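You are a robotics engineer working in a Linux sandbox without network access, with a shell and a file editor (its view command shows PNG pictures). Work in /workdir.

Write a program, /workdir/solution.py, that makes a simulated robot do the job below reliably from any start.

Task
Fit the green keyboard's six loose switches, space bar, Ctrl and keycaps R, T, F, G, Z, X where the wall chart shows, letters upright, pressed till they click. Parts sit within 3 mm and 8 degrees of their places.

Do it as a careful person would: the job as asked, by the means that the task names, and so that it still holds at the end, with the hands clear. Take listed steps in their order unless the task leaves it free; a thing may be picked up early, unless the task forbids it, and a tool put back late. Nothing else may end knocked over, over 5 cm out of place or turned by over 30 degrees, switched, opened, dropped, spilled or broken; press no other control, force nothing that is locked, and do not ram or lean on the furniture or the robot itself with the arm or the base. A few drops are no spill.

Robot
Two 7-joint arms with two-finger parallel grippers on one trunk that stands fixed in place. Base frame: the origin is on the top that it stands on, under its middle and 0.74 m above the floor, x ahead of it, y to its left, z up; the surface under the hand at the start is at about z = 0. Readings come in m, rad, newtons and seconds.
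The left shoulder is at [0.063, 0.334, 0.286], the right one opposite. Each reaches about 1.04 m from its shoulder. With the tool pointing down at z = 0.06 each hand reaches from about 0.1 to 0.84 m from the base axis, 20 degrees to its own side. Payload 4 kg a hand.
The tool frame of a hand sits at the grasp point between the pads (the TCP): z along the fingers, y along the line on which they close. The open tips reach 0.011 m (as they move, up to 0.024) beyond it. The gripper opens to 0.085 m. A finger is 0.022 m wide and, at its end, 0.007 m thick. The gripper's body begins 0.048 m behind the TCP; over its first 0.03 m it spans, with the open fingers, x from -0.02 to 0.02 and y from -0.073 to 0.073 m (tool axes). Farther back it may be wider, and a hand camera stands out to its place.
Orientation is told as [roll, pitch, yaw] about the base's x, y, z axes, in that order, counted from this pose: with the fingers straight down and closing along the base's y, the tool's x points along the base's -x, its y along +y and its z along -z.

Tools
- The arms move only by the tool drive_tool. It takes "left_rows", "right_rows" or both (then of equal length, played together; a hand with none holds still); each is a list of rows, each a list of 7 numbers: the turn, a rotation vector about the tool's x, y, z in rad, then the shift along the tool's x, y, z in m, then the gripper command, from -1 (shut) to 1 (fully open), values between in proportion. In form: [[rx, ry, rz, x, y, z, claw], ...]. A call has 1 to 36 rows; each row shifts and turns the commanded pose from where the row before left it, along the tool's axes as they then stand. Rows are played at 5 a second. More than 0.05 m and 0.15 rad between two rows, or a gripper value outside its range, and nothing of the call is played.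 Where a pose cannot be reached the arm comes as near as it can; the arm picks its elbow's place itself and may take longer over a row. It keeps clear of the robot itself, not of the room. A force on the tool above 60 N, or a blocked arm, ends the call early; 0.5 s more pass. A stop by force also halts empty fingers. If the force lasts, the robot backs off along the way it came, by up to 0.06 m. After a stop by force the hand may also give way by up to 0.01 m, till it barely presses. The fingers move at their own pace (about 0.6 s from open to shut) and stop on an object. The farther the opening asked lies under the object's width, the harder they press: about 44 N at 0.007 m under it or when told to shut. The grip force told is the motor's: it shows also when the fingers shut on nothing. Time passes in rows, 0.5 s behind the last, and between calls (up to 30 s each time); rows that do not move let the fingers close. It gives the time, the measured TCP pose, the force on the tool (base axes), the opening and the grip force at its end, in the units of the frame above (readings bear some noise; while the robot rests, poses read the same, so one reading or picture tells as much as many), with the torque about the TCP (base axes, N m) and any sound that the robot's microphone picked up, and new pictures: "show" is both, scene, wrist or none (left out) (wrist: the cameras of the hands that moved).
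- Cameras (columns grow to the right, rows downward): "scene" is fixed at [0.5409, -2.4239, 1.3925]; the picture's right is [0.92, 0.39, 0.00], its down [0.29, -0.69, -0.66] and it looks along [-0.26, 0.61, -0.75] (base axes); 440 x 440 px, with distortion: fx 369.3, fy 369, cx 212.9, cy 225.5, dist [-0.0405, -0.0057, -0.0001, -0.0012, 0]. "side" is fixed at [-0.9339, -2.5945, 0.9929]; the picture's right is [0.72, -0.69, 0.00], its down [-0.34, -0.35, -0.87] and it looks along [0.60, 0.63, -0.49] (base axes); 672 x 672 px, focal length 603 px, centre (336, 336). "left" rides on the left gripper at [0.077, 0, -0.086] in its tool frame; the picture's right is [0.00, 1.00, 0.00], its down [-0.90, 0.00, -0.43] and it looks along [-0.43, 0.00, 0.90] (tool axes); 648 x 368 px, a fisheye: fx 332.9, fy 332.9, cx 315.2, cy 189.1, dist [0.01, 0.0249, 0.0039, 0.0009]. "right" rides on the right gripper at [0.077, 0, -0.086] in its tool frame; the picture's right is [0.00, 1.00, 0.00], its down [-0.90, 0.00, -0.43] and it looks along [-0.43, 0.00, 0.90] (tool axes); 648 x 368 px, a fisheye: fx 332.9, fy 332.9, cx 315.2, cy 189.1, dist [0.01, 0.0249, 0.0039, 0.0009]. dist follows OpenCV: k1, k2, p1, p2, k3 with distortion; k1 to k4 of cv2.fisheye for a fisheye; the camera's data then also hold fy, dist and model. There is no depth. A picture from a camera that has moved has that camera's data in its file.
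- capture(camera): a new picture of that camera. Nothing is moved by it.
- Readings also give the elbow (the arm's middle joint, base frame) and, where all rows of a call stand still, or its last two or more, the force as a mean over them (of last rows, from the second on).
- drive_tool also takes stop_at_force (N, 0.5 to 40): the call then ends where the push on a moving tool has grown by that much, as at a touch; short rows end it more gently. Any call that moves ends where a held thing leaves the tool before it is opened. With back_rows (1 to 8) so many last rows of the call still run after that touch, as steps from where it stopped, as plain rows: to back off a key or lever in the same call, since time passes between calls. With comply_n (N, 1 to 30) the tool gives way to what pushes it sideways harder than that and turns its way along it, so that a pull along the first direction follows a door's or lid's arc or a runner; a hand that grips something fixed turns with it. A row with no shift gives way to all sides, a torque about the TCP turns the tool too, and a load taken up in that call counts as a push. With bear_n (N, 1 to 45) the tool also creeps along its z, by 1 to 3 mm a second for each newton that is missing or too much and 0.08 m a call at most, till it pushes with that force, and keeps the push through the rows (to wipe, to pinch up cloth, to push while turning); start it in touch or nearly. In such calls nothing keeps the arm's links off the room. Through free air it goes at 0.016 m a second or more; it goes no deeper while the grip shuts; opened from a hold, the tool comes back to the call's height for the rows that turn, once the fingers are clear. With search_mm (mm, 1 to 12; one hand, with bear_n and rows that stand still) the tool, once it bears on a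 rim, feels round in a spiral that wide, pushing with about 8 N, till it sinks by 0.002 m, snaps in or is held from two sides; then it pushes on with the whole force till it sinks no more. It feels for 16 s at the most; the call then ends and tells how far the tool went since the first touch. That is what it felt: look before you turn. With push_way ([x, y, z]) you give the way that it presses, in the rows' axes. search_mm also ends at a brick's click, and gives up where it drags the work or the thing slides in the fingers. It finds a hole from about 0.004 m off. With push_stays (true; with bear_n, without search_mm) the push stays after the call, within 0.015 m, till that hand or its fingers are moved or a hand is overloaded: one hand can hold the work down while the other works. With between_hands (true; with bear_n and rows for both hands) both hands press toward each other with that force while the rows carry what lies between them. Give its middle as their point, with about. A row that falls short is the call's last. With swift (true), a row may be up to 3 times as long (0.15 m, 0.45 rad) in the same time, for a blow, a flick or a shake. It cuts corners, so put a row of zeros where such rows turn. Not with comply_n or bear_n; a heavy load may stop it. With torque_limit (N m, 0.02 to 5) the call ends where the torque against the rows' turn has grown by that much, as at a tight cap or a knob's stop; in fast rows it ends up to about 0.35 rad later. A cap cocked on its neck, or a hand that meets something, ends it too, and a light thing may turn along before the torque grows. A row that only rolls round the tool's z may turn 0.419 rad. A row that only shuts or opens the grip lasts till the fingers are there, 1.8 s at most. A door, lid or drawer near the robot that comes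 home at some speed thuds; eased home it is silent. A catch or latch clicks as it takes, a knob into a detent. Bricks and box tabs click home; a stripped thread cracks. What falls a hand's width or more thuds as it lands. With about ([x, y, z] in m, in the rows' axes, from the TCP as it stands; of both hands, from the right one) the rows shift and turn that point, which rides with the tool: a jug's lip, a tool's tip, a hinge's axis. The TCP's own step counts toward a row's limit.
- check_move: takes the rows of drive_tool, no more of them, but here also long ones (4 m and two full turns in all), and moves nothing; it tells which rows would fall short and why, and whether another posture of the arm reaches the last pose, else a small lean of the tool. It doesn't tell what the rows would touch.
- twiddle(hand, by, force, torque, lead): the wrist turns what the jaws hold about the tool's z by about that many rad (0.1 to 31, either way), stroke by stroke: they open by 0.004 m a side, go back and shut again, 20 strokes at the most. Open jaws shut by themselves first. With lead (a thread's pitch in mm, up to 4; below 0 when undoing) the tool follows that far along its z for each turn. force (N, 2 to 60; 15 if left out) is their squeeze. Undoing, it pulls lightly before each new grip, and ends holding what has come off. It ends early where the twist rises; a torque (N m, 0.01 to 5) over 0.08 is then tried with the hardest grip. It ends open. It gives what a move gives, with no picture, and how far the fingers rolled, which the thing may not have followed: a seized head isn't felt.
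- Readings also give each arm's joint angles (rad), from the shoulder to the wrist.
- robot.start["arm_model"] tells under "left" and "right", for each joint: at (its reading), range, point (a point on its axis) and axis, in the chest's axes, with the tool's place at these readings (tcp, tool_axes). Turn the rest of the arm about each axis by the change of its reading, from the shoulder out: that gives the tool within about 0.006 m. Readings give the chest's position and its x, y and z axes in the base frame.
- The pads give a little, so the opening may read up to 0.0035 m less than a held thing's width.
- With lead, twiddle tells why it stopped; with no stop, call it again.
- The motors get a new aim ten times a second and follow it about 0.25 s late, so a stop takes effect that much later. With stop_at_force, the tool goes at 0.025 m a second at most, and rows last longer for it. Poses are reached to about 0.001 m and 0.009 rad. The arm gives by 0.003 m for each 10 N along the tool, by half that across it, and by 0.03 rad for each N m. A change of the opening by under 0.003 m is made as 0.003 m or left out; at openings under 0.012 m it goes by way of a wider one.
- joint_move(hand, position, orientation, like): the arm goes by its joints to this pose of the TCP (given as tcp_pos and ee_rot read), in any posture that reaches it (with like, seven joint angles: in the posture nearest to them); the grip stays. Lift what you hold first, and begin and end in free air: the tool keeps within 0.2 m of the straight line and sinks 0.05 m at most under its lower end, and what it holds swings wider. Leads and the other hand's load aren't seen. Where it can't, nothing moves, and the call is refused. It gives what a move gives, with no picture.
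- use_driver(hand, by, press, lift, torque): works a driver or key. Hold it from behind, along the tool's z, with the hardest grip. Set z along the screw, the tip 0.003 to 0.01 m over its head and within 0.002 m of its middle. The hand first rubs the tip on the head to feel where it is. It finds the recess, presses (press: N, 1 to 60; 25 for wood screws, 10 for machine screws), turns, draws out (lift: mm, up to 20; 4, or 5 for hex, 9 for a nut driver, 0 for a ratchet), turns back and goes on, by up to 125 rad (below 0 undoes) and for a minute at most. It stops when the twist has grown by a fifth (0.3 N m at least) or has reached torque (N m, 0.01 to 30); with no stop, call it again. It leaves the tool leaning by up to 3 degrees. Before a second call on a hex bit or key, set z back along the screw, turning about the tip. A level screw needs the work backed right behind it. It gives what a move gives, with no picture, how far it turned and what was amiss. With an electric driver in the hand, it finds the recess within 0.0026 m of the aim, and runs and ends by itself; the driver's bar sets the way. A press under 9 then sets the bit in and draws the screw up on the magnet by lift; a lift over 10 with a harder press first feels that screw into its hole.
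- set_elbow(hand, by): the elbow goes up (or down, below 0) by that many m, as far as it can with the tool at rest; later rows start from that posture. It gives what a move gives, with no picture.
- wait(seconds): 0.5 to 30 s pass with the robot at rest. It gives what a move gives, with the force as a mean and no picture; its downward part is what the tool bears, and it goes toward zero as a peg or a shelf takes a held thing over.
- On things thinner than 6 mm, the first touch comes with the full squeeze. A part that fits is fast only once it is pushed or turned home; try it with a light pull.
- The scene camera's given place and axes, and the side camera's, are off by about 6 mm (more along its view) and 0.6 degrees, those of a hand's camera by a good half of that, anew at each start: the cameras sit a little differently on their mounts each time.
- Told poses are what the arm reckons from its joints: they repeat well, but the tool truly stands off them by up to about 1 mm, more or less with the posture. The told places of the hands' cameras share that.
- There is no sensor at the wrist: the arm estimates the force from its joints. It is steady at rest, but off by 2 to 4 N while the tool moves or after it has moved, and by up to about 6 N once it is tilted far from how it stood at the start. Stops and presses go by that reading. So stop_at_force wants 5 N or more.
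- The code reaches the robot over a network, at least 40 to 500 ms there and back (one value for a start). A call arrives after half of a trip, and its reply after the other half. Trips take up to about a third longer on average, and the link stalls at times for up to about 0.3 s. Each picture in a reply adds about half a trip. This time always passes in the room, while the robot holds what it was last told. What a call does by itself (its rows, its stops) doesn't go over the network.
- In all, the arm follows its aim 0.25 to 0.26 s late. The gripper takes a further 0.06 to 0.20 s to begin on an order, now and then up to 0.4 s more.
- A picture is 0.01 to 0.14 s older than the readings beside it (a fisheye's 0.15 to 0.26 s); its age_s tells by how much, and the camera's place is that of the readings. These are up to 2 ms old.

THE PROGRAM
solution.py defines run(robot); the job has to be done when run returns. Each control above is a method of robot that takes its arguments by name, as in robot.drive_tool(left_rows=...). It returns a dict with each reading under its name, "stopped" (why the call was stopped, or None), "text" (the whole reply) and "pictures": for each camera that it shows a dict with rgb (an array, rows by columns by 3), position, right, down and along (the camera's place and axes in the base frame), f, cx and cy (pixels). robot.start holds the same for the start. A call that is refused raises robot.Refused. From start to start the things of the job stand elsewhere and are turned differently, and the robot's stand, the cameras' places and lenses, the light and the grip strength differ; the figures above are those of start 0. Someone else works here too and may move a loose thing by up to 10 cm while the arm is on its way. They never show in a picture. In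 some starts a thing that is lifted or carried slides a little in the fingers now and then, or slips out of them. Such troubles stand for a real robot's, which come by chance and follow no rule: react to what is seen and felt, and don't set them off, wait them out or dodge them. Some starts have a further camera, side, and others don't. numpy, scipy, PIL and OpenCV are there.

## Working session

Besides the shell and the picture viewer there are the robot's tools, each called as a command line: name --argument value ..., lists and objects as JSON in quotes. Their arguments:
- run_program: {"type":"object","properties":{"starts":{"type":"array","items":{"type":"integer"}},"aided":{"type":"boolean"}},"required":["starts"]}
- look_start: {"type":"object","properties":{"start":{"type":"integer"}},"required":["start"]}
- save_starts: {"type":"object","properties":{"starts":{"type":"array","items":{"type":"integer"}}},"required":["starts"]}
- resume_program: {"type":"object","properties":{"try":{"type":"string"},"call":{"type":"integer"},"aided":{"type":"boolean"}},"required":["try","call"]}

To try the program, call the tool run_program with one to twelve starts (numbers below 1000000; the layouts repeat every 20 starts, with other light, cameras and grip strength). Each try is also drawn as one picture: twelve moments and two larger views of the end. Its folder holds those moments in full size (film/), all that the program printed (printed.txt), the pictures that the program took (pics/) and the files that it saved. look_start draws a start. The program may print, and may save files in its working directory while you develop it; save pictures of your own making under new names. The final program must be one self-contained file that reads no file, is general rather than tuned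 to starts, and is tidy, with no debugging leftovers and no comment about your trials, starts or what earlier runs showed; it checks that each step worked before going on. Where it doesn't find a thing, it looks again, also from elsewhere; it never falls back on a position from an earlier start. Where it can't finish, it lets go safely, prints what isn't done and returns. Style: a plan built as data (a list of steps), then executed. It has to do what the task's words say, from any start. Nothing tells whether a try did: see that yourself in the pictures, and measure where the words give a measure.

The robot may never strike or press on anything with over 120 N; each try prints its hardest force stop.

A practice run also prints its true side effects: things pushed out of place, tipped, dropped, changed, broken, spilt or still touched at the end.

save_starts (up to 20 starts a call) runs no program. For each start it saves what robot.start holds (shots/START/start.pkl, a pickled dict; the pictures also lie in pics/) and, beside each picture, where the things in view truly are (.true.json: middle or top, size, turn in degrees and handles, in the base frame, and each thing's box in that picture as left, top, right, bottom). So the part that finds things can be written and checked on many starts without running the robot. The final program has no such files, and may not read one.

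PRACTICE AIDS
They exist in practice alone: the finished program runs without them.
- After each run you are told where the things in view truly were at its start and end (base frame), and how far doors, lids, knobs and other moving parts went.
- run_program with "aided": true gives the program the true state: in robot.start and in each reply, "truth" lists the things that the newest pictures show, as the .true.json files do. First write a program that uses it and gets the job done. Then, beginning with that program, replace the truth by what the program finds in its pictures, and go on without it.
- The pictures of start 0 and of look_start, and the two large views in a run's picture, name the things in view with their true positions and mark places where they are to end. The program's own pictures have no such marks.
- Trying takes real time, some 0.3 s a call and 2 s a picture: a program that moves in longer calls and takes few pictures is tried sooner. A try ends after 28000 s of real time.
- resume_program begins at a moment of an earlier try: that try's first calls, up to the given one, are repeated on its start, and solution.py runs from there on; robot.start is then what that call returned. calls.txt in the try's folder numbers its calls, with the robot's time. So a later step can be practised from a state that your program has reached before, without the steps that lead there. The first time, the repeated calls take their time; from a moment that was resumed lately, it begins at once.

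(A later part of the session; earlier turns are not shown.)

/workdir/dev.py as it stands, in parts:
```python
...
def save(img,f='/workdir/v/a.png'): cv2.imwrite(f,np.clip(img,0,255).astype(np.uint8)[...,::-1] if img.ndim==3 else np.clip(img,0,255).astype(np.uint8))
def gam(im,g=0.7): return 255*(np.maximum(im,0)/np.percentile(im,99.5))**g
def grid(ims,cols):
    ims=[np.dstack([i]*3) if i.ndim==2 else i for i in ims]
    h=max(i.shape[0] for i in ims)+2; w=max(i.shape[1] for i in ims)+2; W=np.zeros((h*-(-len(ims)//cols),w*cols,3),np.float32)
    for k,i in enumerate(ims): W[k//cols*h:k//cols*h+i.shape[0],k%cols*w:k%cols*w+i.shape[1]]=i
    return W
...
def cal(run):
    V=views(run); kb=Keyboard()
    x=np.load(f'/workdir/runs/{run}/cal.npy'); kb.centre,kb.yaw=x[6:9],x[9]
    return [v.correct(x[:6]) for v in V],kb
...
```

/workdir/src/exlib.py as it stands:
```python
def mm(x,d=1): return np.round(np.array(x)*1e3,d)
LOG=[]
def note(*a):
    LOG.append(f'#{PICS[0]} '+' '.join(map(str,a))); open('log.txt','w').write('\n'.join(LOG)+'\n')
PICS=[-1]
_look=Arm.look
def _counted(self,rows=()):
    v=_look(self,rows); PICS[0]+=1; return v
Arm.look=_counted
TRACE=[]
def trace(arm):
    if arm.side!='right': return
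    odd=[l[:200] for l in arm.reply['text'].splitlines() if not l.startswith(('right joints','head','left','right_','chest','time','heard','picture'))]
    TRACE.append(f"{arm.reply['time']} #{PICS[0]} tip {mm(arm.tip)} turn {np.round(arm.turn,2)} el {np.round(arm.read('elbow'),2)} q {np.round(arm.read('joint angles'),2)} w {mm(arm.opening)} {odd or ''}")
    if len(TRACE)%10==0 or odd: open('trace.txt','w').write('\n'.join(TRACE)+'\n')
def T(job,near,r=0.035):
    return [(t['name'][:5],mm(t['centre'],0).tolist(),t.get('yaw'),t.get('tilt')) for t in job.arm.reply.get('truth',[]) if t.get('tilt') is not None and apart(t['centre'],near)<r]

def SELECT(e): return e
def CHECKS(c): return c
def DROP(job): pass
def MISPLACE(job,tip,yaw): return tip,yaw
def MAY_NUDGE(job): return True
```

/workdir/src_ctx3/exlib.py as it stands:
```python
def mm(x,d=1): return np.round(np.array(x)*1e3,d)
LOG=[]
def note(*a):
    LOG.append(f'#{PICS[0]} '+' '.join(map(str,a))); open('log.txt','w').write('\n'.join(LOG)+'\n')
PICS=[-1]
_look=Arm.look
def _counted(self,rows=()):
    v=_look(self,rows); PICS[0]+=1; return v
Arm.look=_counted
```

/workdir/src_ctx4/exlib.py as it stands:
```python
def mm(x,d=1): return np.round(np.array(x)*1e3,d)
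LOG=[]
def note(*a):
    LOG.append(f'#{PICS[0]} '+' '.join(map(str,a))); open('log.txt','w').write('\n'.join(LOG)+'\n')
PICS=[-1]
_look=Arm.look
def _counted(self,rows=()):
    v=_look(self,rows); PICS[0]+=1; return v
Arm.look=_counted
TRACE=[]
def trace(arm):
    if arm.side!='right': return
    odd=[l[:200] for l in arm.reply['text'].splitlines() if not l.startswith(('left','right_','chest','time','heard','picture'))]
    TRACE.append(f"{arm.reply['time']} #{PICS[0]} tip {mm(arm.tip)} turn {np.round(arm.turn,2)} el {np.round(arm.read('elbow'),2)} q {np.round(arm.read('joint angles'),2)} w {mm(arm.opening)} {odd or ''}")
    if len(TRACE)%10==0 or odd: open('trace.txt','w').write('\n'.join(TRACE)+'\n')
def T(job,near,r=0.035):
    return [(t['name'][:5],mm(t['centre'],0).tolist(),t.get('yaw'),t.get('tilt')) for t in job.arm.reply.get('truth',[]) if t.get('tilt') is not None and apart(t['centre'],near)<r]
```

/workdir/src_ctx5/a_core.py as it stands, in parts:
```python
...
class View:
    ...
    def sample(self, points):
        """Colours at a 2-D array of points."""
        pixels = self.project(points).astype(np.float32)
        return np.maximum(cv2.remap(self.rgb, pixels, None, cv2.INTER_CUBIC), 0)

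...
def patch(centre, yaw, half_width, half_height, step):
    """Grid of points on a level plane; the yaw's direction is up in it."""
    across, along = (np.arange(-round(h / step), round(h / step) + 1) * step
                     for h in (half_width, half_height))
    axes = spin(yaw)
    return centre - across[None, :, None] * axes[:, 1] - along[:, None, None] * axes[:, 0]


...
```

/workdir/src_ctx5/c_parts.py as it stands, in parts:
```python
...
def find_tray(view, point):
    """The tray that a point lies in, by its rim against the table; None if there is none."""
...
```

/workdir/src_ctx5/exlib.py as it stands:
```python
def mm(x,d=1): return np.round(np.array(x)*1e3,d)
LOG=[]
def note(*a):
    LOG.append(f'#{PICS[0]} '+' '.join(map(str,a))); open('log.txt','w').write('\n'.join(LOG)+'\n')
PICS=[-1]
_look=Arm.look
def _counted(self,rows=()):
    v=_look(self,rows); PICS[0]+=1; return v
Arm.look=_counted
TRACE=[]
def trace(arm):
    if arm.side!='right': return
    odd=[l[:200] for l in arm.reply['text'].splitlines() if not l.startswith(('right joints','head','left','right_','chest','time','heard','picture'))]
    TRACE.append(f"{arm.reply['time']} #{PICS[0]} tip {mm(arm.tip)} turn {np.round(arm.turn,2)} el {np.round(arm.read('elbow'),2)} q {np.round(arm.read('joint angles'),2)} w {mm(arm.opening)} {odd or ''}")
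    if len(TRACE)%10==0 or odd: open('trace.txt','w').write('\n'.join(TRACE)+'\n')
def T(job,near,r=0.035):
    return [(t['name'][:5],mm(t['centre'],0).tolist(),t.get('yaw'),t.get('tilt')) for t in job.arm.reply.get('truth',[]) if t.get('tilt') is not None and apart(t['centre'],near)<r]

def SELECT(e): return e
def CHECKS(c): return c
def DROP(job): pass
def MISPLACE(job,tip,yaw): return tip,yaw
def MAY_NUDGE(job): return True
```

View /workdir/runs/025_start107/film.png

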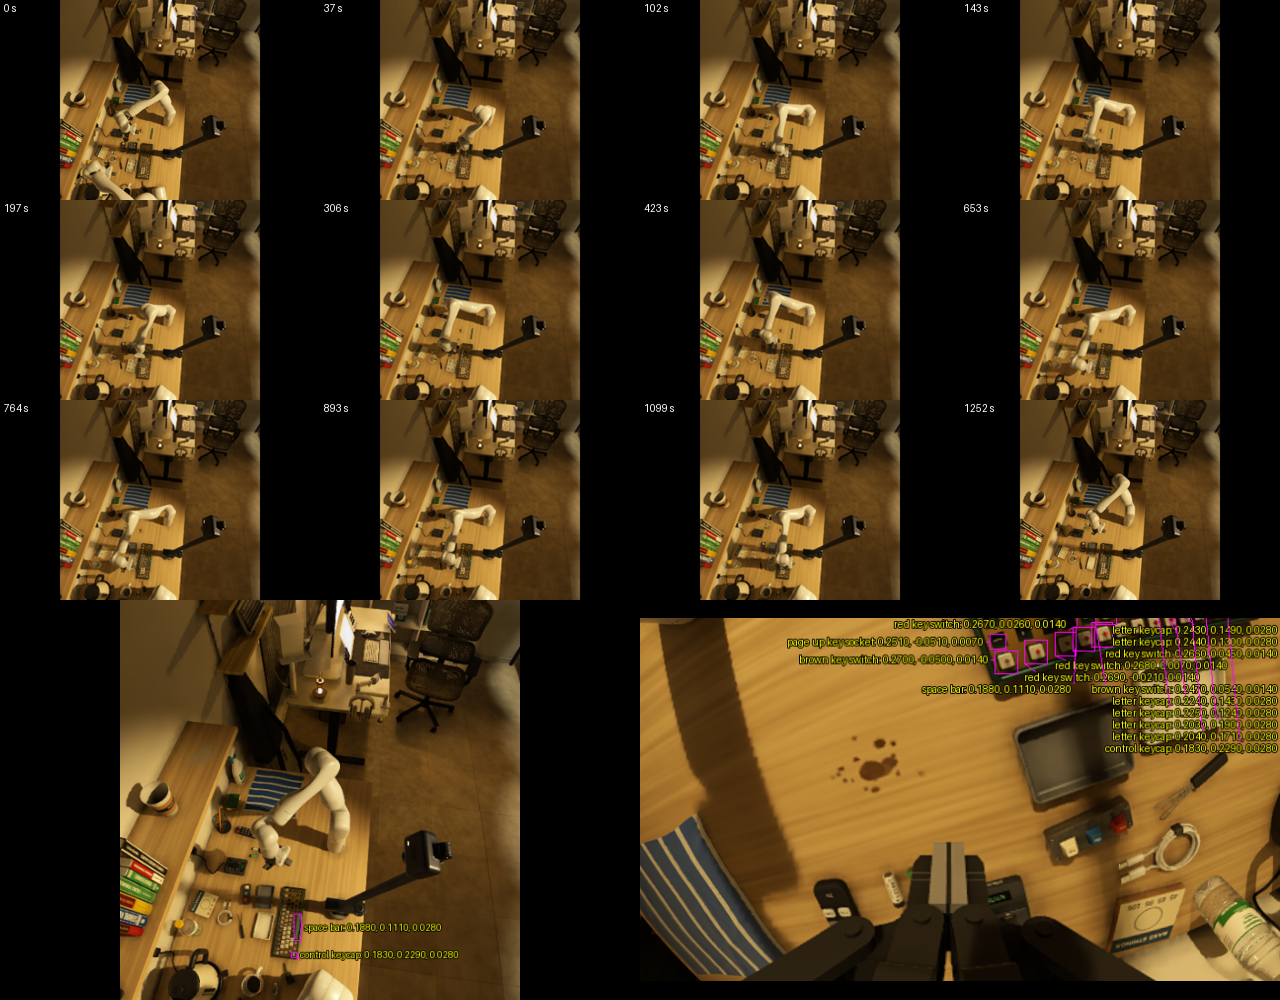

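```bash
cd /workdir && cat dev.py; grep -n "trays" runs/025_start107/log.txt; grep -n " #7[1-8] " runs/025_start107/trace.txt | cut -c1-130 | sed -n 1,75p
```

```text
import sys,glob,json,cv2,numpy as np,importlib
np.set_printoptions(precision=2,suppress=True,linewidth=160)
for f in sorted(glob.glob('/workdir/src/[a-h]_*.py')): exec(compile(open(f).read(),f,'exec'))
exec(open("/workdir/src/exlib.py").read())
def note(*a): print(*a)
def load(f):
    j=json.load(open(f.replace('.png','.json'))); j['rgb']=cv2.imread(f)[...,::-1].copy(); return j
def pics(run): return [f for f in sorted(glob.glob(f'/workdir/runs/{run}/pics/*_right.png'),key=lambda f:int(f.split('/')[-1].split('_')[0])) if '/000_' not in f]
def views(run,err=np.zeros(6)): return [View(load(f),err) for f in pics(run)]
def save(img,f='/workdir/v/a.png'): cv2.imwrite(f,np.clip(img,0,255).astype(np.uint8)[...,::-1] if img.ndim==3 else np.clip(img,0,255).astype(np.uint8))
def gam(im,g=0.7): return 255*(np.maximum(im,0)/np.percentile(im,99.5))**g
def grid(ims,cols):
    ims=[np.dstack([i]*3) if i.ndim==2 else i for i in ims]
    h=max(i.shape[0] for i in ims)+2; w=max(i.shape[1] for i in ims)+2; W=np.zeros((h*-(-len(ims)//cols),w*cols,3),np.float32)
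    for k,i in enumerate(ims): W[k//cols*h:k//cols*h+i.shape[0],k%cols*w:k%cols*w+i.shape[1]]=i
    return W
def truth(layout):
    T={}
    for f in glob.glob(f'/workdir/shots/{layout%20}/pics/*.true.json'):
        for t in json.load(open(f))['things']: T[(t['name'],tuple(t['centre']))]=t
    return list(T.values())
def cal(run):
    V=views(run); kb=Keyboard()
    x=np.load(f'/workdir/runs/{run}/cal.npy'); kb.centre,kb.yaw=x[6:9],x[9]
    return [v.correct(x[:6]) for v in V],kb
def inhand(v,half=0.016,step=0.0001): return v.sample(patch(v.tip+0.003*UP,v.yaw,half,half,step))
4:#10 trays [array([371.,  -6.,  18.]), array([346., 151.,  18.])]
376:663.6 #71 tip [325.8 185.4  15.8] turn [-1.2  0.   0. ] el [ 0.28 -0.07  0.53] q [ 0.88  0.96 -0.42  1.31  0.42  0.96  0.56] w
377:665.0 #71 tip [326.  185.9  13.4] turn [-1.2  0.   0. ] el [ 0.28 -0.07  0.53] q [ 0.88  0.96 -0.41  1.31  0.42  0.95  0.56] w
378:665.9 #71 tip [327.6 180.9  18.2] turn [-1.2  0.   0. ] el [ 0.28 -0.07  0.53] q [ 0.87  0.95 -0.42  1.33  0.42  0.95  0.57] w
379:667.5 #71 tip [327.7 180.9  18.1] turn [-1.2  0.   0. ] el [ 0.28 -0.07  0.53] q [ 0.87  0.95 -0.42  1.33  0.42  0.95  0.57] w
380:668.5 #71 tip [327.6 181.3  17. ] turn [-1.2  0.   0. ] el [ 0.28 -0.07  0.53] q [ 0.87  0.95 -0.42  1.33  0.42  0.95  0.57] w
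381:669.6 #71 tip [328.  181.7  16.7] turn [-1.2  0.   0. ] el [ 0.28 -0.07  0.53] q [ 0.87  0.96 -0.42  1.32  0.42  0.95  0.57] w
382:670.6 #71 tip [328.3 181.7  16.5] turn [-1.2  0.   0. ] el [ 0.28 -0.07  0.53] q [ 0.87  0.96 -0.42  1.32  0.42  0.95  0.57] w
383:672.0 #71 tip [328.6 180.6  12.3] turn [-1.2  0.   0. ] el [ 0.29 -0.07  0.53] q [ 0.87  0.96 -0.42  1.33  0.42  0.94  0.57] w
384:673.1 #71 tip [328.6 180.6  12.3] turn [-1.2  0.   0. ] el [ 0.29 -0.07  0.53] q [ 0.87  0.96 -0.42  1.33  0.42  0.94  0.57] w
385:674.1 #71 tip [328.7 180.8  12.2] turn [-1.2  0.   0. ] el [ 0.29 -0.07  0.53] q [ 0.87  0.96 -0.42  1.33  0.42  0.94  0.57] w
386:675.1 #71 tip [328.7 180.9  12.2] turn [-1.2  0.   0. ] el [ 0.29 -0.07  0.53] q [ 0.87  0.96 -0.42  1.32  0.42  0.94  0.57] w
387:676.2 #71 tip [328.7 181.1  12.1] turn [-1.2  0.   0. ] el [ 0.29 -0.07  0.53] q [ 0.87  0.96 -0.42  1.32  0.42  0.94  0.57] w
388:677.2 #71 tip [329.  181.2  12. ] turn [-1.2  0.   0. ] el [ 0.29 -0.07  0.53] q [ 0.87  0.96 -0.42  1.32  0.42  0.94  0.57] w
389:678.2 #71 tip [328.7 181.7  12.1] turn [-1.2  0.   0. ] el [ 0.29 -0.07  0.53] q [ 0.87  0.96 -0.42  1.32  0.42  0.94  0.57] w
390:679.9 #71 tip [332.4 180.7  11.3] turn [-1.58  0.    0.  ] el [ 0.27 -0.06  0.53] q [ 0.92  0.95 -0.32  1.33  0.33  0.92  0.25
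391:680.7 #71 tip [332.5 180.7  11.3] turn [-1.58  0.    0.  ] el [ 0.27 -0.06  0.53] q [ 0.92  0.95 -0.32  1.32  0.32  0.92  0.25
392:681.9 #71 tip [332.5 180.8  11.2] turn [-1.58  0.    0.  ] el [ 0.27 -0.06  0.53] q [ 0.92  0.95 -0.32  1.32  0.32  0.92  0.25
393:683.0 #71 tip [332.5 181.2  10.9] turn [-1.58  0.    0.  ] el [ 0.27 -0.06  0.53] q [ 0.92  0.95 -0.32  1.32  0.32  0.92  0.25
394:684.0 #71 tip [332.6 181.3  10.9] turn [-1.58  0.    0.  ] el [ 0.27 -0.06  0.53] q [ 0.92  0.95 -0.32  1.33  0.32  0.92  0.25
395:685.0 #71 tip [332.6 181.3  10.9] turn [-1.58  0.    0.  ] el [ 0.27 -0.06  0.53] q [ 0.92  0.95 -0.32  1.33  0.32  0.92  0.25
396:686.1 #71 tip [332.5 181.5  10.9] turn [-1.58  0.    0.  ] el [ 0.27 -0.06  0.53] q [ 0.92  0.95 -0.32  1.33  0.32  0.92  0.25
397:687.1 #71 tip [332.7 181.7  10.9] turn [-1.58  0.    0.  ] el [ 0.27 -0.06  0.53] q [ 0.92  0.95 -0.32  1.33  0.32  0.92  0.25
398:688.7 #71 tip [333.6 181.6  49.1] turn [-1.58  0.    0.  ] el [ 0.26 -0.08  0.55] q [ 0.91  0.9  -0.33  1.3   0.31  1.    0.26
399:692.3 #71 tip [387.1 185.3  49. ] turn [0. 0. 0.] el [ 0.34 -0.1   0.5 ] q [ 0.7   1.04 -0.69  1.15  0.64  1.16  1.75] w 8.4 
400:694.8 #72 tip [387.  185.3  48.8] turn [0. 0. 0.] el [ 0.34 -0.1   0.5 ] q [ 0.7   1.04 -0.69  1.15  0.64  1.16  1.75] w 8.4 
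401:698.0 #73 tip [331.2 184.4  42.6] turn [-0.  0.  0.] el [ 0.32 -0.1   0.52] q [ 0.76  0.99 -0.68  1.29  0.64  1.08  1.63] w 8.
402:699.3 #74 tip [330.8 184.1  14. ] turn [-0.  0.  0.] el [ 0.32 -0.09  0.51] q [ 0.76  1.03 -0.66  1.31  0.66  1.03  1.61] w 8.
403:700.7 #74 tip [331.6 184.7  13.7] turn [-0.  0.  0.] el [ 0.32 -0.09  0.51] q [ 0.76  1.03 -0.66  1.31  0.66  1.02  1.61] w 8.
404:701.6 #74 tip [331.2 184.4  18. ] turn [-0.  0.  0.] el [ 0.32 -0.09  0.51] q [ 0.76  1.02 -0.66  1.31  0.66  1.03  1.61] w 8.
405:703.0 #74 tip [330.6 184.5  17.5] turn [-0.  0.  0.] el [ 0.32 -0.09  0.51] q [ 0.77  1.02 -0.66  1.3   0.66  1.04  1.61] w 20
406:704.0 #74 tip [330.8 184.5  14.9] turn [-0.  0.  0.] el [ 0.32 -0.09  0.51] q [ 0.77  1.03 -0.66  1.3   0.66  1.03  1.61] w 20
407:705.0 #74 tip [331.6 184.9  16.2] turn [-0.  0.  0.] el [ 0.32 -0.09  0.51] q [ 0.76  1.03 -0.66  1.3   0.66  1.04  1.61] w 20
408:706.1 #74 tip [331.4 185.9  17.2] turn [-0.  0.  0.] el [ 0.32 -0.09  0.51] q [ 0.77  1.03 -0.66  1.29  0.66  1.04  1.61] w 20
409:707.1 #74 tip [331.4 185.8  17.1] turn [-0.  0.  0.] el [ 0.32 -0.09  0.51] q [ 0.77  1.03 -0.66  1.29  0.66  1.04  1.61] w 20
410:708.1 #74 tip [332.5 185.   15.8] turn [-0.  0.  0.] el [ 0.32 -0.09  0.51] q [ 0.76  1.03 -0.66  1.3   0.66  1.04  1.62] w 20
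411:709.6 #74 tip [332.3 184.8  12.4] turn [-0.  0.  0.] el [ 0.32 -0.09  0.5 ] q [ 0.77  1.03 -0.66  1.3   0.66  1.03  1.61] w 20
412:710.6 #74 tip [332.5 185.   12.3] turn [-0.  0.  0.] el [ 0.32 -0.09  0.5 ] q [ 0.76  1.03 -0.66  1.3   0.66  1.03  1.61] w 20
413:711.6 #74 tip [332.4 185.   12.3] turn [-0.  0.  0.] el [ 0.32 -0.09  0.5 ] q [ 0.76  1.03 -0.66  1.3   0.66  1.03  1.61] w 20
414:712.7 #74 tip [332.4 184.9  12.3] turn [-0.  0.  0.] el [ 0.32 -0.09  0.5 ] q [ 0.76  1.03 -0.66  1.3   0.66  1.03  1.61] w 20
415:713.7 #74 tip [332.4 185.2  12.2] turn [-0.  0.  0.] el [ 0.32 -0.09  0.5 ] q [ 0.76  1.03 -0.66  1.3   0.66  1.03  1.61] w 19
416:714.7 #74 tip [332.5 185.2  12.2] turn [-0.  0.  0.] el [ 0.32 -0.09  0.5 ] q [ 0.76  1.03 -0.66  1.3   0.66  1.03  1.61] w 20
417:715.7 #74 tip [332.5 186.   12.2] turn [-0.  0.  0.] el [ 0.32 -0.09  0.5 ] q [ 0.76  1.03 -0.66  1.3   0.66  1.02  1.61] w 17
418:718.2 #74 tip [332.7 177.   12.1] turn [-0.  0.  0.] el [ 0.32 -0.09  0.51] q [ 0.75  1.02 -0.66  1.34  0.66  1.01  1.61] w 17
419:719.0 #74 tip [332.7 176.9  12.1] turn [-0.  0.  0.] el [ 0.32 -0.09  0.51] q [ 0.75  1.02 -0.66  1.34  0.66  1.01  1.61] w 17
420:720.2 #74 tip [332.8 176.9  12. ] turn [-0.  0.  0.] el [ 0.33 -0.09  0.51] q [ 0.75  1.02 -0.66  1.34  0.66  1.    1.61] w 17
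421:721.2 #74 tip [332.7 177.   12. ] turn [-0.  0.  0.] el [ 0.33 -0.09  0.51] q [ 0.75  1.02 -0.66  1.34  0.67  1.    1.61] w 17
422:722.3 #74 tip [332.7 177.   12. ] turn [-0.  0.  0.] el [ 0.33 -0.09  0.51] q [ 0.75  1.02 -0.66  1.34  0.67  1.    1.61] w 17
423:723.3 #74 tip [332.7 177.1  12. ] turn [-0.  0.  0.] el [ 0.32 -0.09  0.51] q [ 0.75  1.02 -0.66  1.34  0.67  1.    1.61] w 17
424:724.3 #74 tip [332.8 177.4  11.9] turn [-0.  0.  0.] el [ 0.33 -0.09  0.51] q [ 0.75  1.02 -0.66  1.34  0.67  1.    1.61] w 17
425:725.4 #74 tip [332.9 177.4  11.8] turn [-0.  0.  0.] el [ 0.33 -0.09  0.51] q [ 0.75  1.02 -0.66  1.34  0.67  1.    1.61] w 17
426:727.0 #74 tip [333.8 177.2  50.2] turn [-0.  0.  0.] el [ 0.32 -0.1   0.53] q [ 0.74  0.97 -0.69  1.31  0.63  1.08  1.64] w 17
427:728.5 #74 tip [386.1 176.2  49. ] turn [0. 0. 0.] el [ 0.34 -0.11  0.51] q [ 0.69  1.02 -0.68  1.19  0.63  1.14  1.75] w 8.4 
428:730.7 #75 tip [385.4 174.1  49.1] turn [0. 0. 0.] el [ 0.34 -0.11  0.51] q [ 0.69  1.01 -0.68  1.2   0.63  1.13  1.74] w 8.4 
429:733.8 #76 tip [329.9 174.2  43.1] turn [0.01 0.   0.  ] el [ 0.32 -0.1   0.53] q [ 0.74  0.97 -0.68  1.33  0.64  1.06  1.63] w
430:735.3 #77 tip [330.4 173.9  14.7] turn [0.01 0.   0.  ] el [ 0.32 -0.09  0.51] q [ 0.75  1.01 -0.66  1.35  0.66  1.01  1.61] w
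431:736.7 #77 tip [330.7 174.9  13.5] turn [0.01 0.   0.  ] el [ 0.32 -0.09  0.51] q [ 0.75  1.01 -0.66  1.35  0.66  1.    1.61] w
432:737.5 #77 tip [330.4 174.   17.4] turn [0.01 0.   0.  ] el [ 0.32 -0.1   0.51] q [ 0.75  1.   -0.66  1.34  0.66  1.01  1.62] w
433:739.0 #77 tip [330.4 173.9  17.2] turn [0.01 0.   0.  ] el [ 0.32 -0.1   0.51] q [ 0.75  1.   -0.66  1.34  0.66  1.01  1.62] w
434:740.0 #77 tip [330.3 174.1  15.8] turn [0.01 0.   0.  ] el [ 0.32 -0.09  0.51] q [ 0.75  1.01 -0.66  1.34  0.66  1.01  1.62] w
435:741.0 #77 tip [331.2 175.3  15.8] turn [0.01 0.   0.  ] el [ 0.32 -0.09  0.51] q [ 0.75  1.01 -0.66  1.34  0.66  1.01  1.62] w
436:742.0 #77 tip [331.2 175.2  16.9] turn [0.01 0.   0.  ] el [ 0.32 -0.09  0.51] q [ 0.75  1.01 -0.66  1.34  0.66  1.01  1.62] w
437:743.1 #77 tip [331.1 175.2  16.8] turn [0.01 0.   0.  ] el [ 0.32 -0.09  0.51] q [ 0.75  1.01 -0.66  1.34  0.66  1.01  1.62] w
438:744.1 #77 tip [331.2 175.2  15.4] turn [0.01 0.   0.  ] el [ 0.32 -0.09  0.51] q [ 0.75  1.01 -0.66  1.34  0.66  1.01  1.62] w
439:745.5 #77 tip [331.5 174.8  12.4] turn [0.01 0.   0.  ] el [ 0.32 -0.09  0.51] q [ 0.75  1.01 -0.65  1.34  0.66  1.    1.62] w
440:746.5 #77 tip [331.5 174.9  12.3] turn [0.01 0.   0.  ] el [ 0.32 -0.09  0.51] q [ 0.75  1.01 -0.65  1.34  0.66  1.    1.61] w
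441:747.6 #77 tip [331.4 175.   12.3] turn [0.01 0.   0.  ] el [ 0.32 -0.09  0.51] q [ 0.75  1.01 -0.66  1.34  0.66  1.    1.62] w
442:748.6 #77 tip [331.6 175.2  12.2] turn [0.01 0.   0.  ] el [ 0.32 -0.09  0.51] q [ 0.75  1.01 -0.66  1.34  0.66  1.    1.61] w
443:749.6 #77 tip [331.6 175.3  12.2] turn [0.01 0.   0.  ] el [ 0.32 -0.09  0.51] q [ 0.75  1.01 -0.66  1.34  0.66  1.    1.61] w
444:750.7 #77 tip [331.6 175.3  12.1] turn [0.01 0.   0.  ] el [ 0.32 -0.09  0.51] q [ 0.75  1.01 -0.66  1.35  0.66  1.    1.61] w
445:751.7 #77 tip [331.8 176.2  12.4] turn [0.01 0.   0.  ] el [ 0.32 -0.09  0.51] q [ 0.75  1.01 -0.65  1.34  0.66  1.    1.61] w
446:754.1 #77 tip [330.8 167.3  12.1] turn [-0.  0.  0.] el [ 0.33 -0.1   0.51] q [ 0.73  1.01 -0.68  1.38  0.69  0.99  1.58] w 16
447:755.0 #77 tip [330.8 167.2  12.1] turn [-0.  0.  0.] el [ 0.33 -0.1   0.51] q [ 0.73  1.01 -0.68  1.38  0.69  0.99  1.59] w 16
448:756.2 #77 tip [330.8 167.2  12. ] turn [-0.  0.  0.] el [ 0.33 -0.1   0.51] q [ 0.72  1.01 -0.68  1.38  0.69  0.98  1.58] w 16
449:757.2 #77 tip [330.9 167.2  12. ] turn [-0.  0.  0.] el [ 0.33 -0.1   0.51] q [ 0.72  1.01 -0.68  1.38  0.69  0.98  1.58] w 16
450:758.2 #77 tip [331.  167.3  11.9] turn [-0.  0.  0.] el [ 0.33 -0.1   0.51] q [ 0.72  1.01 -0.68  1.38  0.69  0.98  1.58] w 16
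```

```bash
cd /workdir && cat src/c_parts.py
```

```text
# ---------------------------------------------------------------- loose parts

def arc(x, y, rx, ry, start, end):
    angles = np.radians(np.linspace(start, end, 16))
    return list(zip(x + rx * np.cos(angles), y + ry * np.sin(angles)))


# Strokes of the legends in mm from the middle of a keycap's top: to the right, upward.
LEGENDS = {
    "R": [[(-2.3, -2.1), (-2.3, 4.1), *arc(0.6, 2.55, 1.6, 1.55, 90, -90), (-2.3, 1.0)],
          [(0.3, 1.0), (2.3, -2.1)]],
    "T": [[(-2.9, 4.4), (2.7, 4.4)], [(-0.1, 4.4), (-0.1, -2.3)]],
    "F": [[(-2.0, -2.2), (-2.0, 4.3), (2.3, 4.3)], [(-2.0, 0.9), (2.1, 0.9)]],
    "G": [[*arc(-0.5, 1.15, 2.5, 2.6, 35, 325), (1.9, 0.9), (-0.2, 0.9)]],
    "Z": [[(-2.6, 4.3), (2.1, 4.3), (-2.7, -2.0), (2.3, -2.0)]],
    "X": [[(-2.3, 4.4), (2.3, -2.0)], [(2.1, 4.4), (-2.5, -2.0)]],
    "Ctrl": [arc(-3.5, 0.1, 1.9, 2.2, 40, 320), [(0.0, 2.0), (0.0, -2.1), (0.9, -2.1)],
             [(-0.7, 1.0), (0.9, 1.0)], [(2.2, -2.2), (2.2, 1.0), (3.6, 1.0)], [(5.0, 2.7), (5.0, -2.2)]],
}
LETTERS = "RTFGZX"
COLOURS = ("red", "brown")
SWITCH_COUNT = 6
TRAY_FLOOR = 4 * MM
LETTER_SCORE = 0.82


@dataclass(frozen=True)
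class Shape:
    """A part's body: half sizes (away from the typist, along the row) at its top and its foot."""
    top: tuple
    foot: tuple
    depth: float                             # from top to foot
    height: float                            # from top to what it stands on
    grip: tuple = ()                         # least and most that the fingers reach down its side


SWITCH = Shape((HOUSING_HALF, HOUSING_HALF), (HOUSING_HALF, HOUSING_HALF), 4.2 * MM, 10.8 * MM, (2.6 * MM, 2.9 * MM))
KEYCAP = Shape((6.4 * MM, 6.4 * MM), (8.15 * MM, 8.15 * MM), 9.6 * MM, 9.6 * MM, (3.2 * MM, 4.2 * MM))
SHAPES = {**dict.fromkeys(COLOURS, SWITCH), **dict.fromkeys(LETTERS, KEYCAP),
          "Ctrl": replace(KEYCAP, top=(6.4 * MM, 8.8 * MM), foot=(8.15 * MM, 10.55 * MM), grip=(3 * MM, 6 * MM)),
          "Space": replace(KEYCAP, top=(6.4 * MM, 56.4 * MM), foot=(8.15 * MM, 58.15 * MM), grip=(3 * MM, 6 * MM)),
          "tray": Shape((39.2 * MM, 57 * MM), (36.2 * MM, 54 * MM), 18 * MM, 18 * MM)}


@dataclass
class Part:
    """A part as seen: the middle of its top, and the way that its legend's top points."""
    kind: str
    top: np.ndarray
    yaw: float
    score: float = 1.0


def is_sure(part):
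    return part.score >= {"Ctrl": 0.66, "Space": 0.5, "red": 0.5, "brown": 0.5}.get(part.kind, LETTER_SCORE)


def blueness(rgb):
    return np.log(rgb[..., 2] + 6) - np.log(rgb[..., 0] + 6)


def greenness(rgb):
    return -redness(rgb)


def paleness(rgb):
    return np.sqrt(0.5 * rgb[..., 1] + rgb[..., 2] + 4)


def unit_rows(rows):
    rows = rows - rows.mean(-1, keepdims=True)
    return rows / (np.linalg.norm(rows, axis=-1, keepdims=True) + 1e-9)


class Face:
    """The pattern on a part's top, to be matched at any place and turn."""

    STEP = 0.4 * MM
    YAWS = np.radians(np.arange(-180, 180, 6))

    def __init__(self, kind):
        size = 201                           # the drawing has ten pixels to the mm
        drawing = np.zeros((size, size), np.float32)
        if kind in LEGENDS:
            for stroke in LEGENDS[kind]:
                cv2.polylines(drawing, [np.int32(np.rint(np.array(stroke) * [10, -10])) + 100], False, 1, 11)
            drawing *= 1 if kind == "Ctrl" else -1
            self.radius = 6.8 * MM if kind == "Ctrl" else 6 * MM
        else:
            drawing[36:165, 36:165] = 1
            cv2.circle(drawing, (100, 100), 20, 0.4, -1)
            self.radius = 9 * MM
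        drawing = cv2.GaussianBlur(drawing, (0, 0), 4)
        grid = patch(np.zeros(3), 0, self.radius, self.radius, self.STEP)
        self.disc = np.linalg.norm(grid, axis=-1) <= self.radius
        self.points = grid[self.disc]

        def look(yaw):
            own = self.points @ spin(yaw)
            return ndimage.map_coordinates(drawing, 100 - own[:, :2].T / (0.1 * MM), order=1)

        self.upright = unit_rows(look(0))
        self.turned = unit_rows(np.array([look(yaw) for yaw in self.YAWS])).astype(np.float32)

    def search(self, view, point, reach, around=0.0, within=np.pi):
        """Best match near a point: (score, middle, yaw)."""
        grid = patch(point, 0, self.radius + reach, self.radius + reach, self.STEP)
        windows = np.lib.stride_tricks.sliding_window_view(paleness(view.sample(grid)), self.disc.shape)
        allowed = np.abs(wrap(self.YAWS - around)) <= within
        scores = unit_rows(windows[:, :, self.disc]) @ self.turned[allowed].T
        row, column, turn = np.unravel_index(scores.argmax(), scores.shape)
        half = len(self.disc) // 2
        return float(scores.max()), grid[row + half, column + half], self.YAWS[allowed][turn]

    def polish(self, view, point, yaw):
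        def misfit(x):
            points = point + [x[0] * MM, x[1] * MM, 0] + self.points @ spin(yaw + 0.2 * x[2]).T
            return unit_rows(paleness(view.sample(points[None]))[0].astype(float)) - self.upright

        def slopes(x):
            return np.column_stack([(misfit(x + d) - misfit(x - d)) / 0.3 for d in 0.15 * np.eye(3)])

        fit = least_squares(misfit, np.zeros(3), slopes, bounds=(-1, 1), max_nfev=8)
        return 1 - fit.cost, point + [fit.x[0] * MM, fit.x[1] * MM, 0], yaw + 0.2 * fit.x[2]


FACES = {kind: Face(kind) for kind in (*LEGENDS, "switch")}


def stem_tint(view, top):
    """How much redder the mark on a pale top is than the top, and how much darker in red."""
    around = np.median(view.sample(patch(top, 0, 5 * MM, 5 * MM, 0.5 * MM)), axis=(0, 1))
    mark = view.sample(patch(top + 2.5 * MM * UP, 0, 2.4 * MM, 2.4 * MM, 0.3 * MM)).reshape(-1, 3)
    change = np.log(mark + 4) - np.log(around + 4)
    tint = change[:, 0] - change[:, 1]
    reddest = tint >= np.percentile(tint, 80)
    return float(tint[reddest].mean()), float(-change[reddest, 0].mean())


def identify(view, point, faces, reach=3 * MM, around=0.0, within=np.pi):
    """The part whose top matches best near a point."""
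    found = {face: FACES[face].search(view, point, reach, around, within) for face in faces}
    kind = max(found, key=lambda face: found[face][0])
    score, top, yaw = FACES[kind].polish(view, *found[kind][1:])
    if kind == "switch":
        tint, darkening = stem_tint(view, top)
        kind = "red" if tint - darkening > 0.35 else "brown"
        score *= tint > 0.25 and -0.4 < darkening / tint < 2.6
    return Part(kind, top, float(yaw), float(score))


def fit_outline(view, part, feature, reaches, sides=(0, 1, 2, 3)):
    """Fit a part's pose to its silhouette; its score becomes the share of edge that agrees."""
    shape = SHAPES[part.kind]
    upper, outward = outline(*shape.top, 9)
    lower = outline(*shape.foot, 9)[0] - shape.depth * UP
    chosen = np.isin(np.arange(len(upper)) // 9, sides)
    top, yaw, score = part.top, part.yaw, 0.0
    for reach in reaches:
        eye = (view.place - top) @ spin(yaw)
        out = [((ring - eye) * outward).sum(1) / (eye[2] - ring[:, 2]) for ring in (upper, lower)]
        ring = np.where((out[0] > out[1])[:, None], upper, lower)
        points, normals = ring @ spin(yaw).T + top, outward @ spin(yaw).T
        offsets, rise = find_edges(view, points, -normals, reach, feature)
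        good = chosen & (rise > 0.15 * rise[chosen].max())
        good &= view.shows(points) | (part.kind != "tray")
        if good.sum() < 6:
            return Part(part.kind, top, yaw, 0.0)
        (dx, dy, turn, _), misfit = rigid_step(ring[good], outward[good], -offsets[good], 0.2 * MM)
        top, yaw = top + spin(yaw) @ [dx, dy, 0], yaw + turn
        score = np.sum(np.abs(misfit) < 0.6 * MM) / chosen.sum()
    return Part(part.kind, top, yaw, float(score))


def table_patch(view, z, step):
    """What a view shows of a level plane around it: points, colours, where seen."""
    height = view.place[2] - z
    middle = at_height(view.place + 0.4 * height * view.axes[:, 2], z)
    points = patch(middle, 0, 1.1 * height, 1.1 * height, step)
    return (points, *mosaic([view], points, 1.2))


def table_tints(views):
    """The table's colour, as the medians of blueness and greenness."""
    rgb = np.concatenate([view.rgb[view.free > 0] for view in views])
    return float(np.median(blueness(rgb))), float(np.median(greenness(rgb)))


def is_table(rgb, tints):
    return (blueness(rgb) < tints[0] + 0.2) & (np.abs(greenness(rgb) - tints[1]) < 0.25)


def outlines(mask, points):
    """The least rectangle around each blob of a mask: middle, yaw (across it), width and length."""
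    for contour in cv2.findContours(mask, cv2.RETR_EXTERNAL, cv2.CHAIN_APPROX_NONE)[0]:
        middle, size, angle = cv2.minAreaRect(np.float32(points[contour[:, 0, 1], contour[:, 0, 0], :2] / MM))
        yaw = np.radians(angle) + (np.pi / 2 if size[0] > size[1] else 0)
        yield np.multiply(middle, MM), yaw, min(size) * MM, max(size) * MM


def spot_small_parts(view, z, wanted, tints):
    """Switches and letter keycaps (pale tops with a dark mark) at the wanted points of a plane."""
    step = 0.7 * MM
    points, rgb, seen = table_patch(view, z, step)
    light = np.log(0.5 * rgb[..., 1] + rgb[..., 2] + 10)
    ring = np.hypot(*np.mgrid[-8:9, -8:9]) * step
    ring = ((ring > 4.2 * MM) & (ring < 5.6 * MM)).astype(np.float32)
    ring /= ring.sum()
    mark = cv2.filter2D(light, -1, ring) - cv2.GaussianBlur(light, (0, 0), 2 * MM / step)
    pale = cv2.filter2D(blueness(rgb), -1, ring) - tints[0]
    inside = cv2.erode(seen.astype(np.uint8), np.ones((17, 17), np.uint8)) > 0
    peaks = inside & (mark == ndimage.maximum_filter(mark, 11)) & (mark > 0.17) & (pale > 0.2) & (pale < 0.9)
    parts = []
    for point in filter(wanted, points[peaks]):
        part = identify(view, point, LETTERS, 2.4 * MM)
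        if part.score < LETTER_SCORE:
            part = identify(view, point, ["switch"])
        if is_sure(part):
            parts.append(part)
    return parts


def spot_green_parts(view, z, keyboard, tints):
    """The space bar and the Ctrl keycap, by their colour and size."""
    step = 0.7 * MM
    points, rgb, seen = table_patch(view, z - 3 * MM, step)
    green = cv2.GaussianBlur(greenness(rgb), (0, 0), 1.5) > tints[1] + 0.3
    green &= seen & np.any(np.abs(keyboard.to_own(points)[..., :2]) > RIM_OUTER + 4 * MM, -1)
    green = cv2.morphologyEx(green.astype(np.uint8), cv2.MORPH_CLOSE, np.ones((5, 5), np.uint8))
    green = cv2.morphologyEx(green, cv2.MORPH_OPEN, np.ones((5, 5), np.uint8))
    parts = []
    for middle, yaw, width, length in outlines(green, points):
        top = at_height(middle, z)
        if 11 < width / MM < 28 and 104 < length / MM < 130:
            parts.append(fit_outline(view, Part("Space", top, yaw), greenness, (4 * MM, 2 * MM, 1.5 * MM)))
        elif 11 < width / MM < 28 and 16 < length / MM < 32:
            parts.append(identify(view, top, ["Ctrl"], 4 * MM))
    return [part for part in parts if is_sure(part)]


def find_tray(view, point):
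    """The tray that a point lies in, by its rim against the table; None if there is none."""
    step, shape = 1.0 * MM, SHAPES["tray"]
    half = np.array(shape.top)
    beyond = (np.abs(patch(np.zeros(3), 0, half[1] + 4 * MM, half[0] + 4 * MM, step)[..., :2]) - half).max(-1)
    ring = np.float32(np.where(np.abs(beyond) < 3.5 * MM, -np.sign(beyond.round(6)), 0))
    best = (-np.inf,)
    for yaw in np.radians(np.arange(-90, 90, 3)):
        points = patch(at_height(point, shape.height), yaw, 2 * half[1], 2 * half[0], step)
        rgb, seen = mosaic([view], points)
        image = contrast(blueness(rgb), seen, 5, 0.12)
        _, score, _, (column, row) = cv2.minMaxLoc(cv2.matchTemplate(image, ring, cv2.TM_CCORR))
        if score > best[0]:
            best = (score, points[row + len(ring) // 2, column + ring.shape[1] // 2], yaw)
    tray = fit_outline(view, Part("tray", *best[1:]), blueness, (2.5 * MM, 1.5 * MM))
    rim, outward = (values @ spin(tray.yaw).T for values in outline(*half, 15))
    inside, outside = (tray.top + rim + side * 2.5 * MM * outward for side in (-1, 1))
    seen = view.shows(inside) & view.shows(outside)
    inside, outside = (blueness(view.sample(points[None]))[0][seen] for points in (inside, outside))
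    return tray if seen.mean() > 0.5 and np.mean(inside > outside + 0.08) > 0.8 else None


def bare_spots(views, points, radius, tints):
    """Those points of a level grid that have nothing but the table within a radius."""
    rgb, seen = mosaic(views, points)
    bare = seen & is_table(cv2.GaussianBlur(rgb, (0, 0), 1), tints)
    room = cv2.distanceTransform(np.pad(np.uint8(bare), 1), cv2.DIST_L2, 5)[1:-1, 1:-1]
    return points[room * apart(points[0, 0], points[0, 1]) > radius]


def lump_on_table(view, point, tints):
    """The thing on the bare table that is nearest to a point: its outline, and the way to its pale side."""
    points = patch(at_height(point, 6 * MM), 0, 65 * MM, 65 * MM, 0.5 * MM)
    rgb, seen = mosaic([view], points)
    rgb = cv2.GaussianBlur(rgb, (0, 0), 1.5)
    dark = brightness(rgb) < np.median(brightness(rgb[seen])) - 0.8
    odd = seen & (~is_table(rgb, tints) | dark & (blueness(rgb) > tints[0]))
    odd = cv2.morphologyEx(np.uint8(odd), cv2.MORPH_CLOSE, np.ones((7, 7), np.uint8))
    odd = cv2.morphologyEx(odd, cv2.MORPH_OPEN, np.ones((5, 5), np.uint8))
    lumps = [lump for lump in outlines(odd, points) if lump[2] > 7 * MM and apart(lump[0], point) < 0.04]
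    if not lumps:
        raise Trouble("the part is not on the table where it was put")
    middle, yaw, width, length = min(lumps, key=lambda lump: apart(lump[0], point))
    inside = (odd > 0) & (np.linalg.norm(points[..., :2] - middle, axis=-1) < length)
    pale = paleness(rgb[inside])
    way = (pale - pale.mean()) @ points[inside]
    return at_height(middle, 6 * MM), yaw, length - width, np.arctan2(way[1], way[0])


def shows_bevel(view, part):
    """Whether a keycap's face has its sloping sides around it; the underside bears the legend too, but is flat."""
    ring, outward = outline(*SHAPES[part.kind].top, 5)
    inner, outer = (brightness(view.sample(((ring + out * outward) @ spin(part.yaw).T + part.top).reshape(4, 5, 3)))
                    for out in (-0.9 * MM, 0.7 * MM))
    return np.abs((outer - inner).mean(1)).max() > 0.14


def change_map(before, after, step):
    """Points of a level plane, and how much lighter, bluer and greener each has become, slight shifts aside."""
    points, old, seen = table_patch(before, 18 * MM, step)
    new, seen_again = mosaic([after], points, 1.2)
    seen = ndimage.binary_erosion(seen & seen_again, iterations=4)
    old, new = (np.dstack([feature(cv2.GaussianBlur(rgb, (0, 0), 1)) for feature in (brightness, blueness, greenness)])
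                for rgb in (old, new))
    old += np.median((new - old)[seen], axis=0)
    least, change = np.full(seen.shape, np.inf), np.zeros_like(new)
    for shift in product(range(-4, 5), repeat=2):
        both = np.float32(seen & np.roll(seen, shift, (0, 1)))
        difference = (new - np.roll(old, shift, (0, 1))) * both[..., None]
        cost = cv2.blur(np.minimum(np.abs(difference[..., 0]), 0.3), (45, 45)) / (cv2.blur(both, (45, 45)) + 1e-3)
        cost += 0.002 * np.hypot(*shift)
        better = cost < least
        least[better], change[better] = cost[better], difference[better]
    return points, *change.transpose(2, 0, 1)


def changed_spots(before, after, kind):
    """Where a part may have come to lie between two views from one pose; the score tells how much changed."""
    step = 0.8 * MM
    points, lighter, bluer, greener = change_map(before, after, step)
    if kind == "Space":
        mask = cv2.morphologyEx(np.uint8(greener > 0.2), cv2.MORPH_CLOSE, np.ones((11, 11), np.uint8))
        mask = cv2.morphologyEx(mask, cv2.MORPH_OPEN, np.ones((7, 7), np.uint8))
        return [Part(kind, at_height(middle, points[0, 0, 2]), yaw, 4 * length)
                for middle, yaw, _, length in outlines(mask, points) if 0.04 < length < 0.14]
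    # Shadows only darken, and they move with the arm.
    amount = np.clip(np.maximum(lighter, -0.25 * lighter) + np.abs(bluer) + np.abs(greener) - 0.1, 0, 0.6)
    strength = cv2.GaussianBlur(amount, (0, 0), 4 * MM / step) - 0.7 * cv2.GaussianBlur(amount, (0, 0), 16 * MM / step)
    peaks = (strength == ndimage.maximum_filter(strength, 21)) & (strength > 0.14)
    return [Part(kind, point, 0.0, float(value)) for point, value in zip(points[peaks], strength[peaks])]
```

```bash
cd /workdir && cat > t1.py <<'E'
from dev import *
V,kb=cal('025_start107')
ims=[]
for n in (68,72,73,75,76,78,81,82):
    v=V[n]; p=np.array([0.345,0.16,0.018]); 
    t=find_tray(v,np.array([0.335,0.17,0.014]))
    print(n,mm(v.tip),t and (mm(t.top),round(np.degrees(t.yaw),1),t.score))
    im=gam(v.sample(patch(p,0,0.075,0.06,0.0004))); ims.append(im)
save(grid(ims,4))
E
python t1.py
```

```text
68 [380.9 185.8  50. ] (array([344.5, 151. ,  18. ]), np.float64(-0.6), 0.5833333333333334)
72 [387.1 185.3  49.1] (array([344.8, 149.3,  18. ]), np.float64(-0.3), 0.5833333333333334)
73 [387.  185.3  48.9] (array([344.7, 149. ,  18. ]), np.float64(-0.2), 0.5833333333333334)
75 [386.1 176.1  48.8] (array([344.7, 138.9,  18. ]), np.float64(-0.3), 0.5833333333333334)
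76 [385.  174.   49.1] (array([344.4, 138.7,  18. ]), np.float64(-0.2), 0.5833333333333334)
78 [385.5 166.6  48.6] (array([344.6, 130. ,  18. ]), np.float64(-0.5), 0.5833333333333334)
81 [385.  166.4  48.9] (array([344.6, 130.1,  18. ]), np.float64(-0.7), 0.5833333333333334)
82 [385.  166.4  48.9] (array([344.7, 130. ,  18. ]), np.float64(-0.8), 0.5833333333333334)
```

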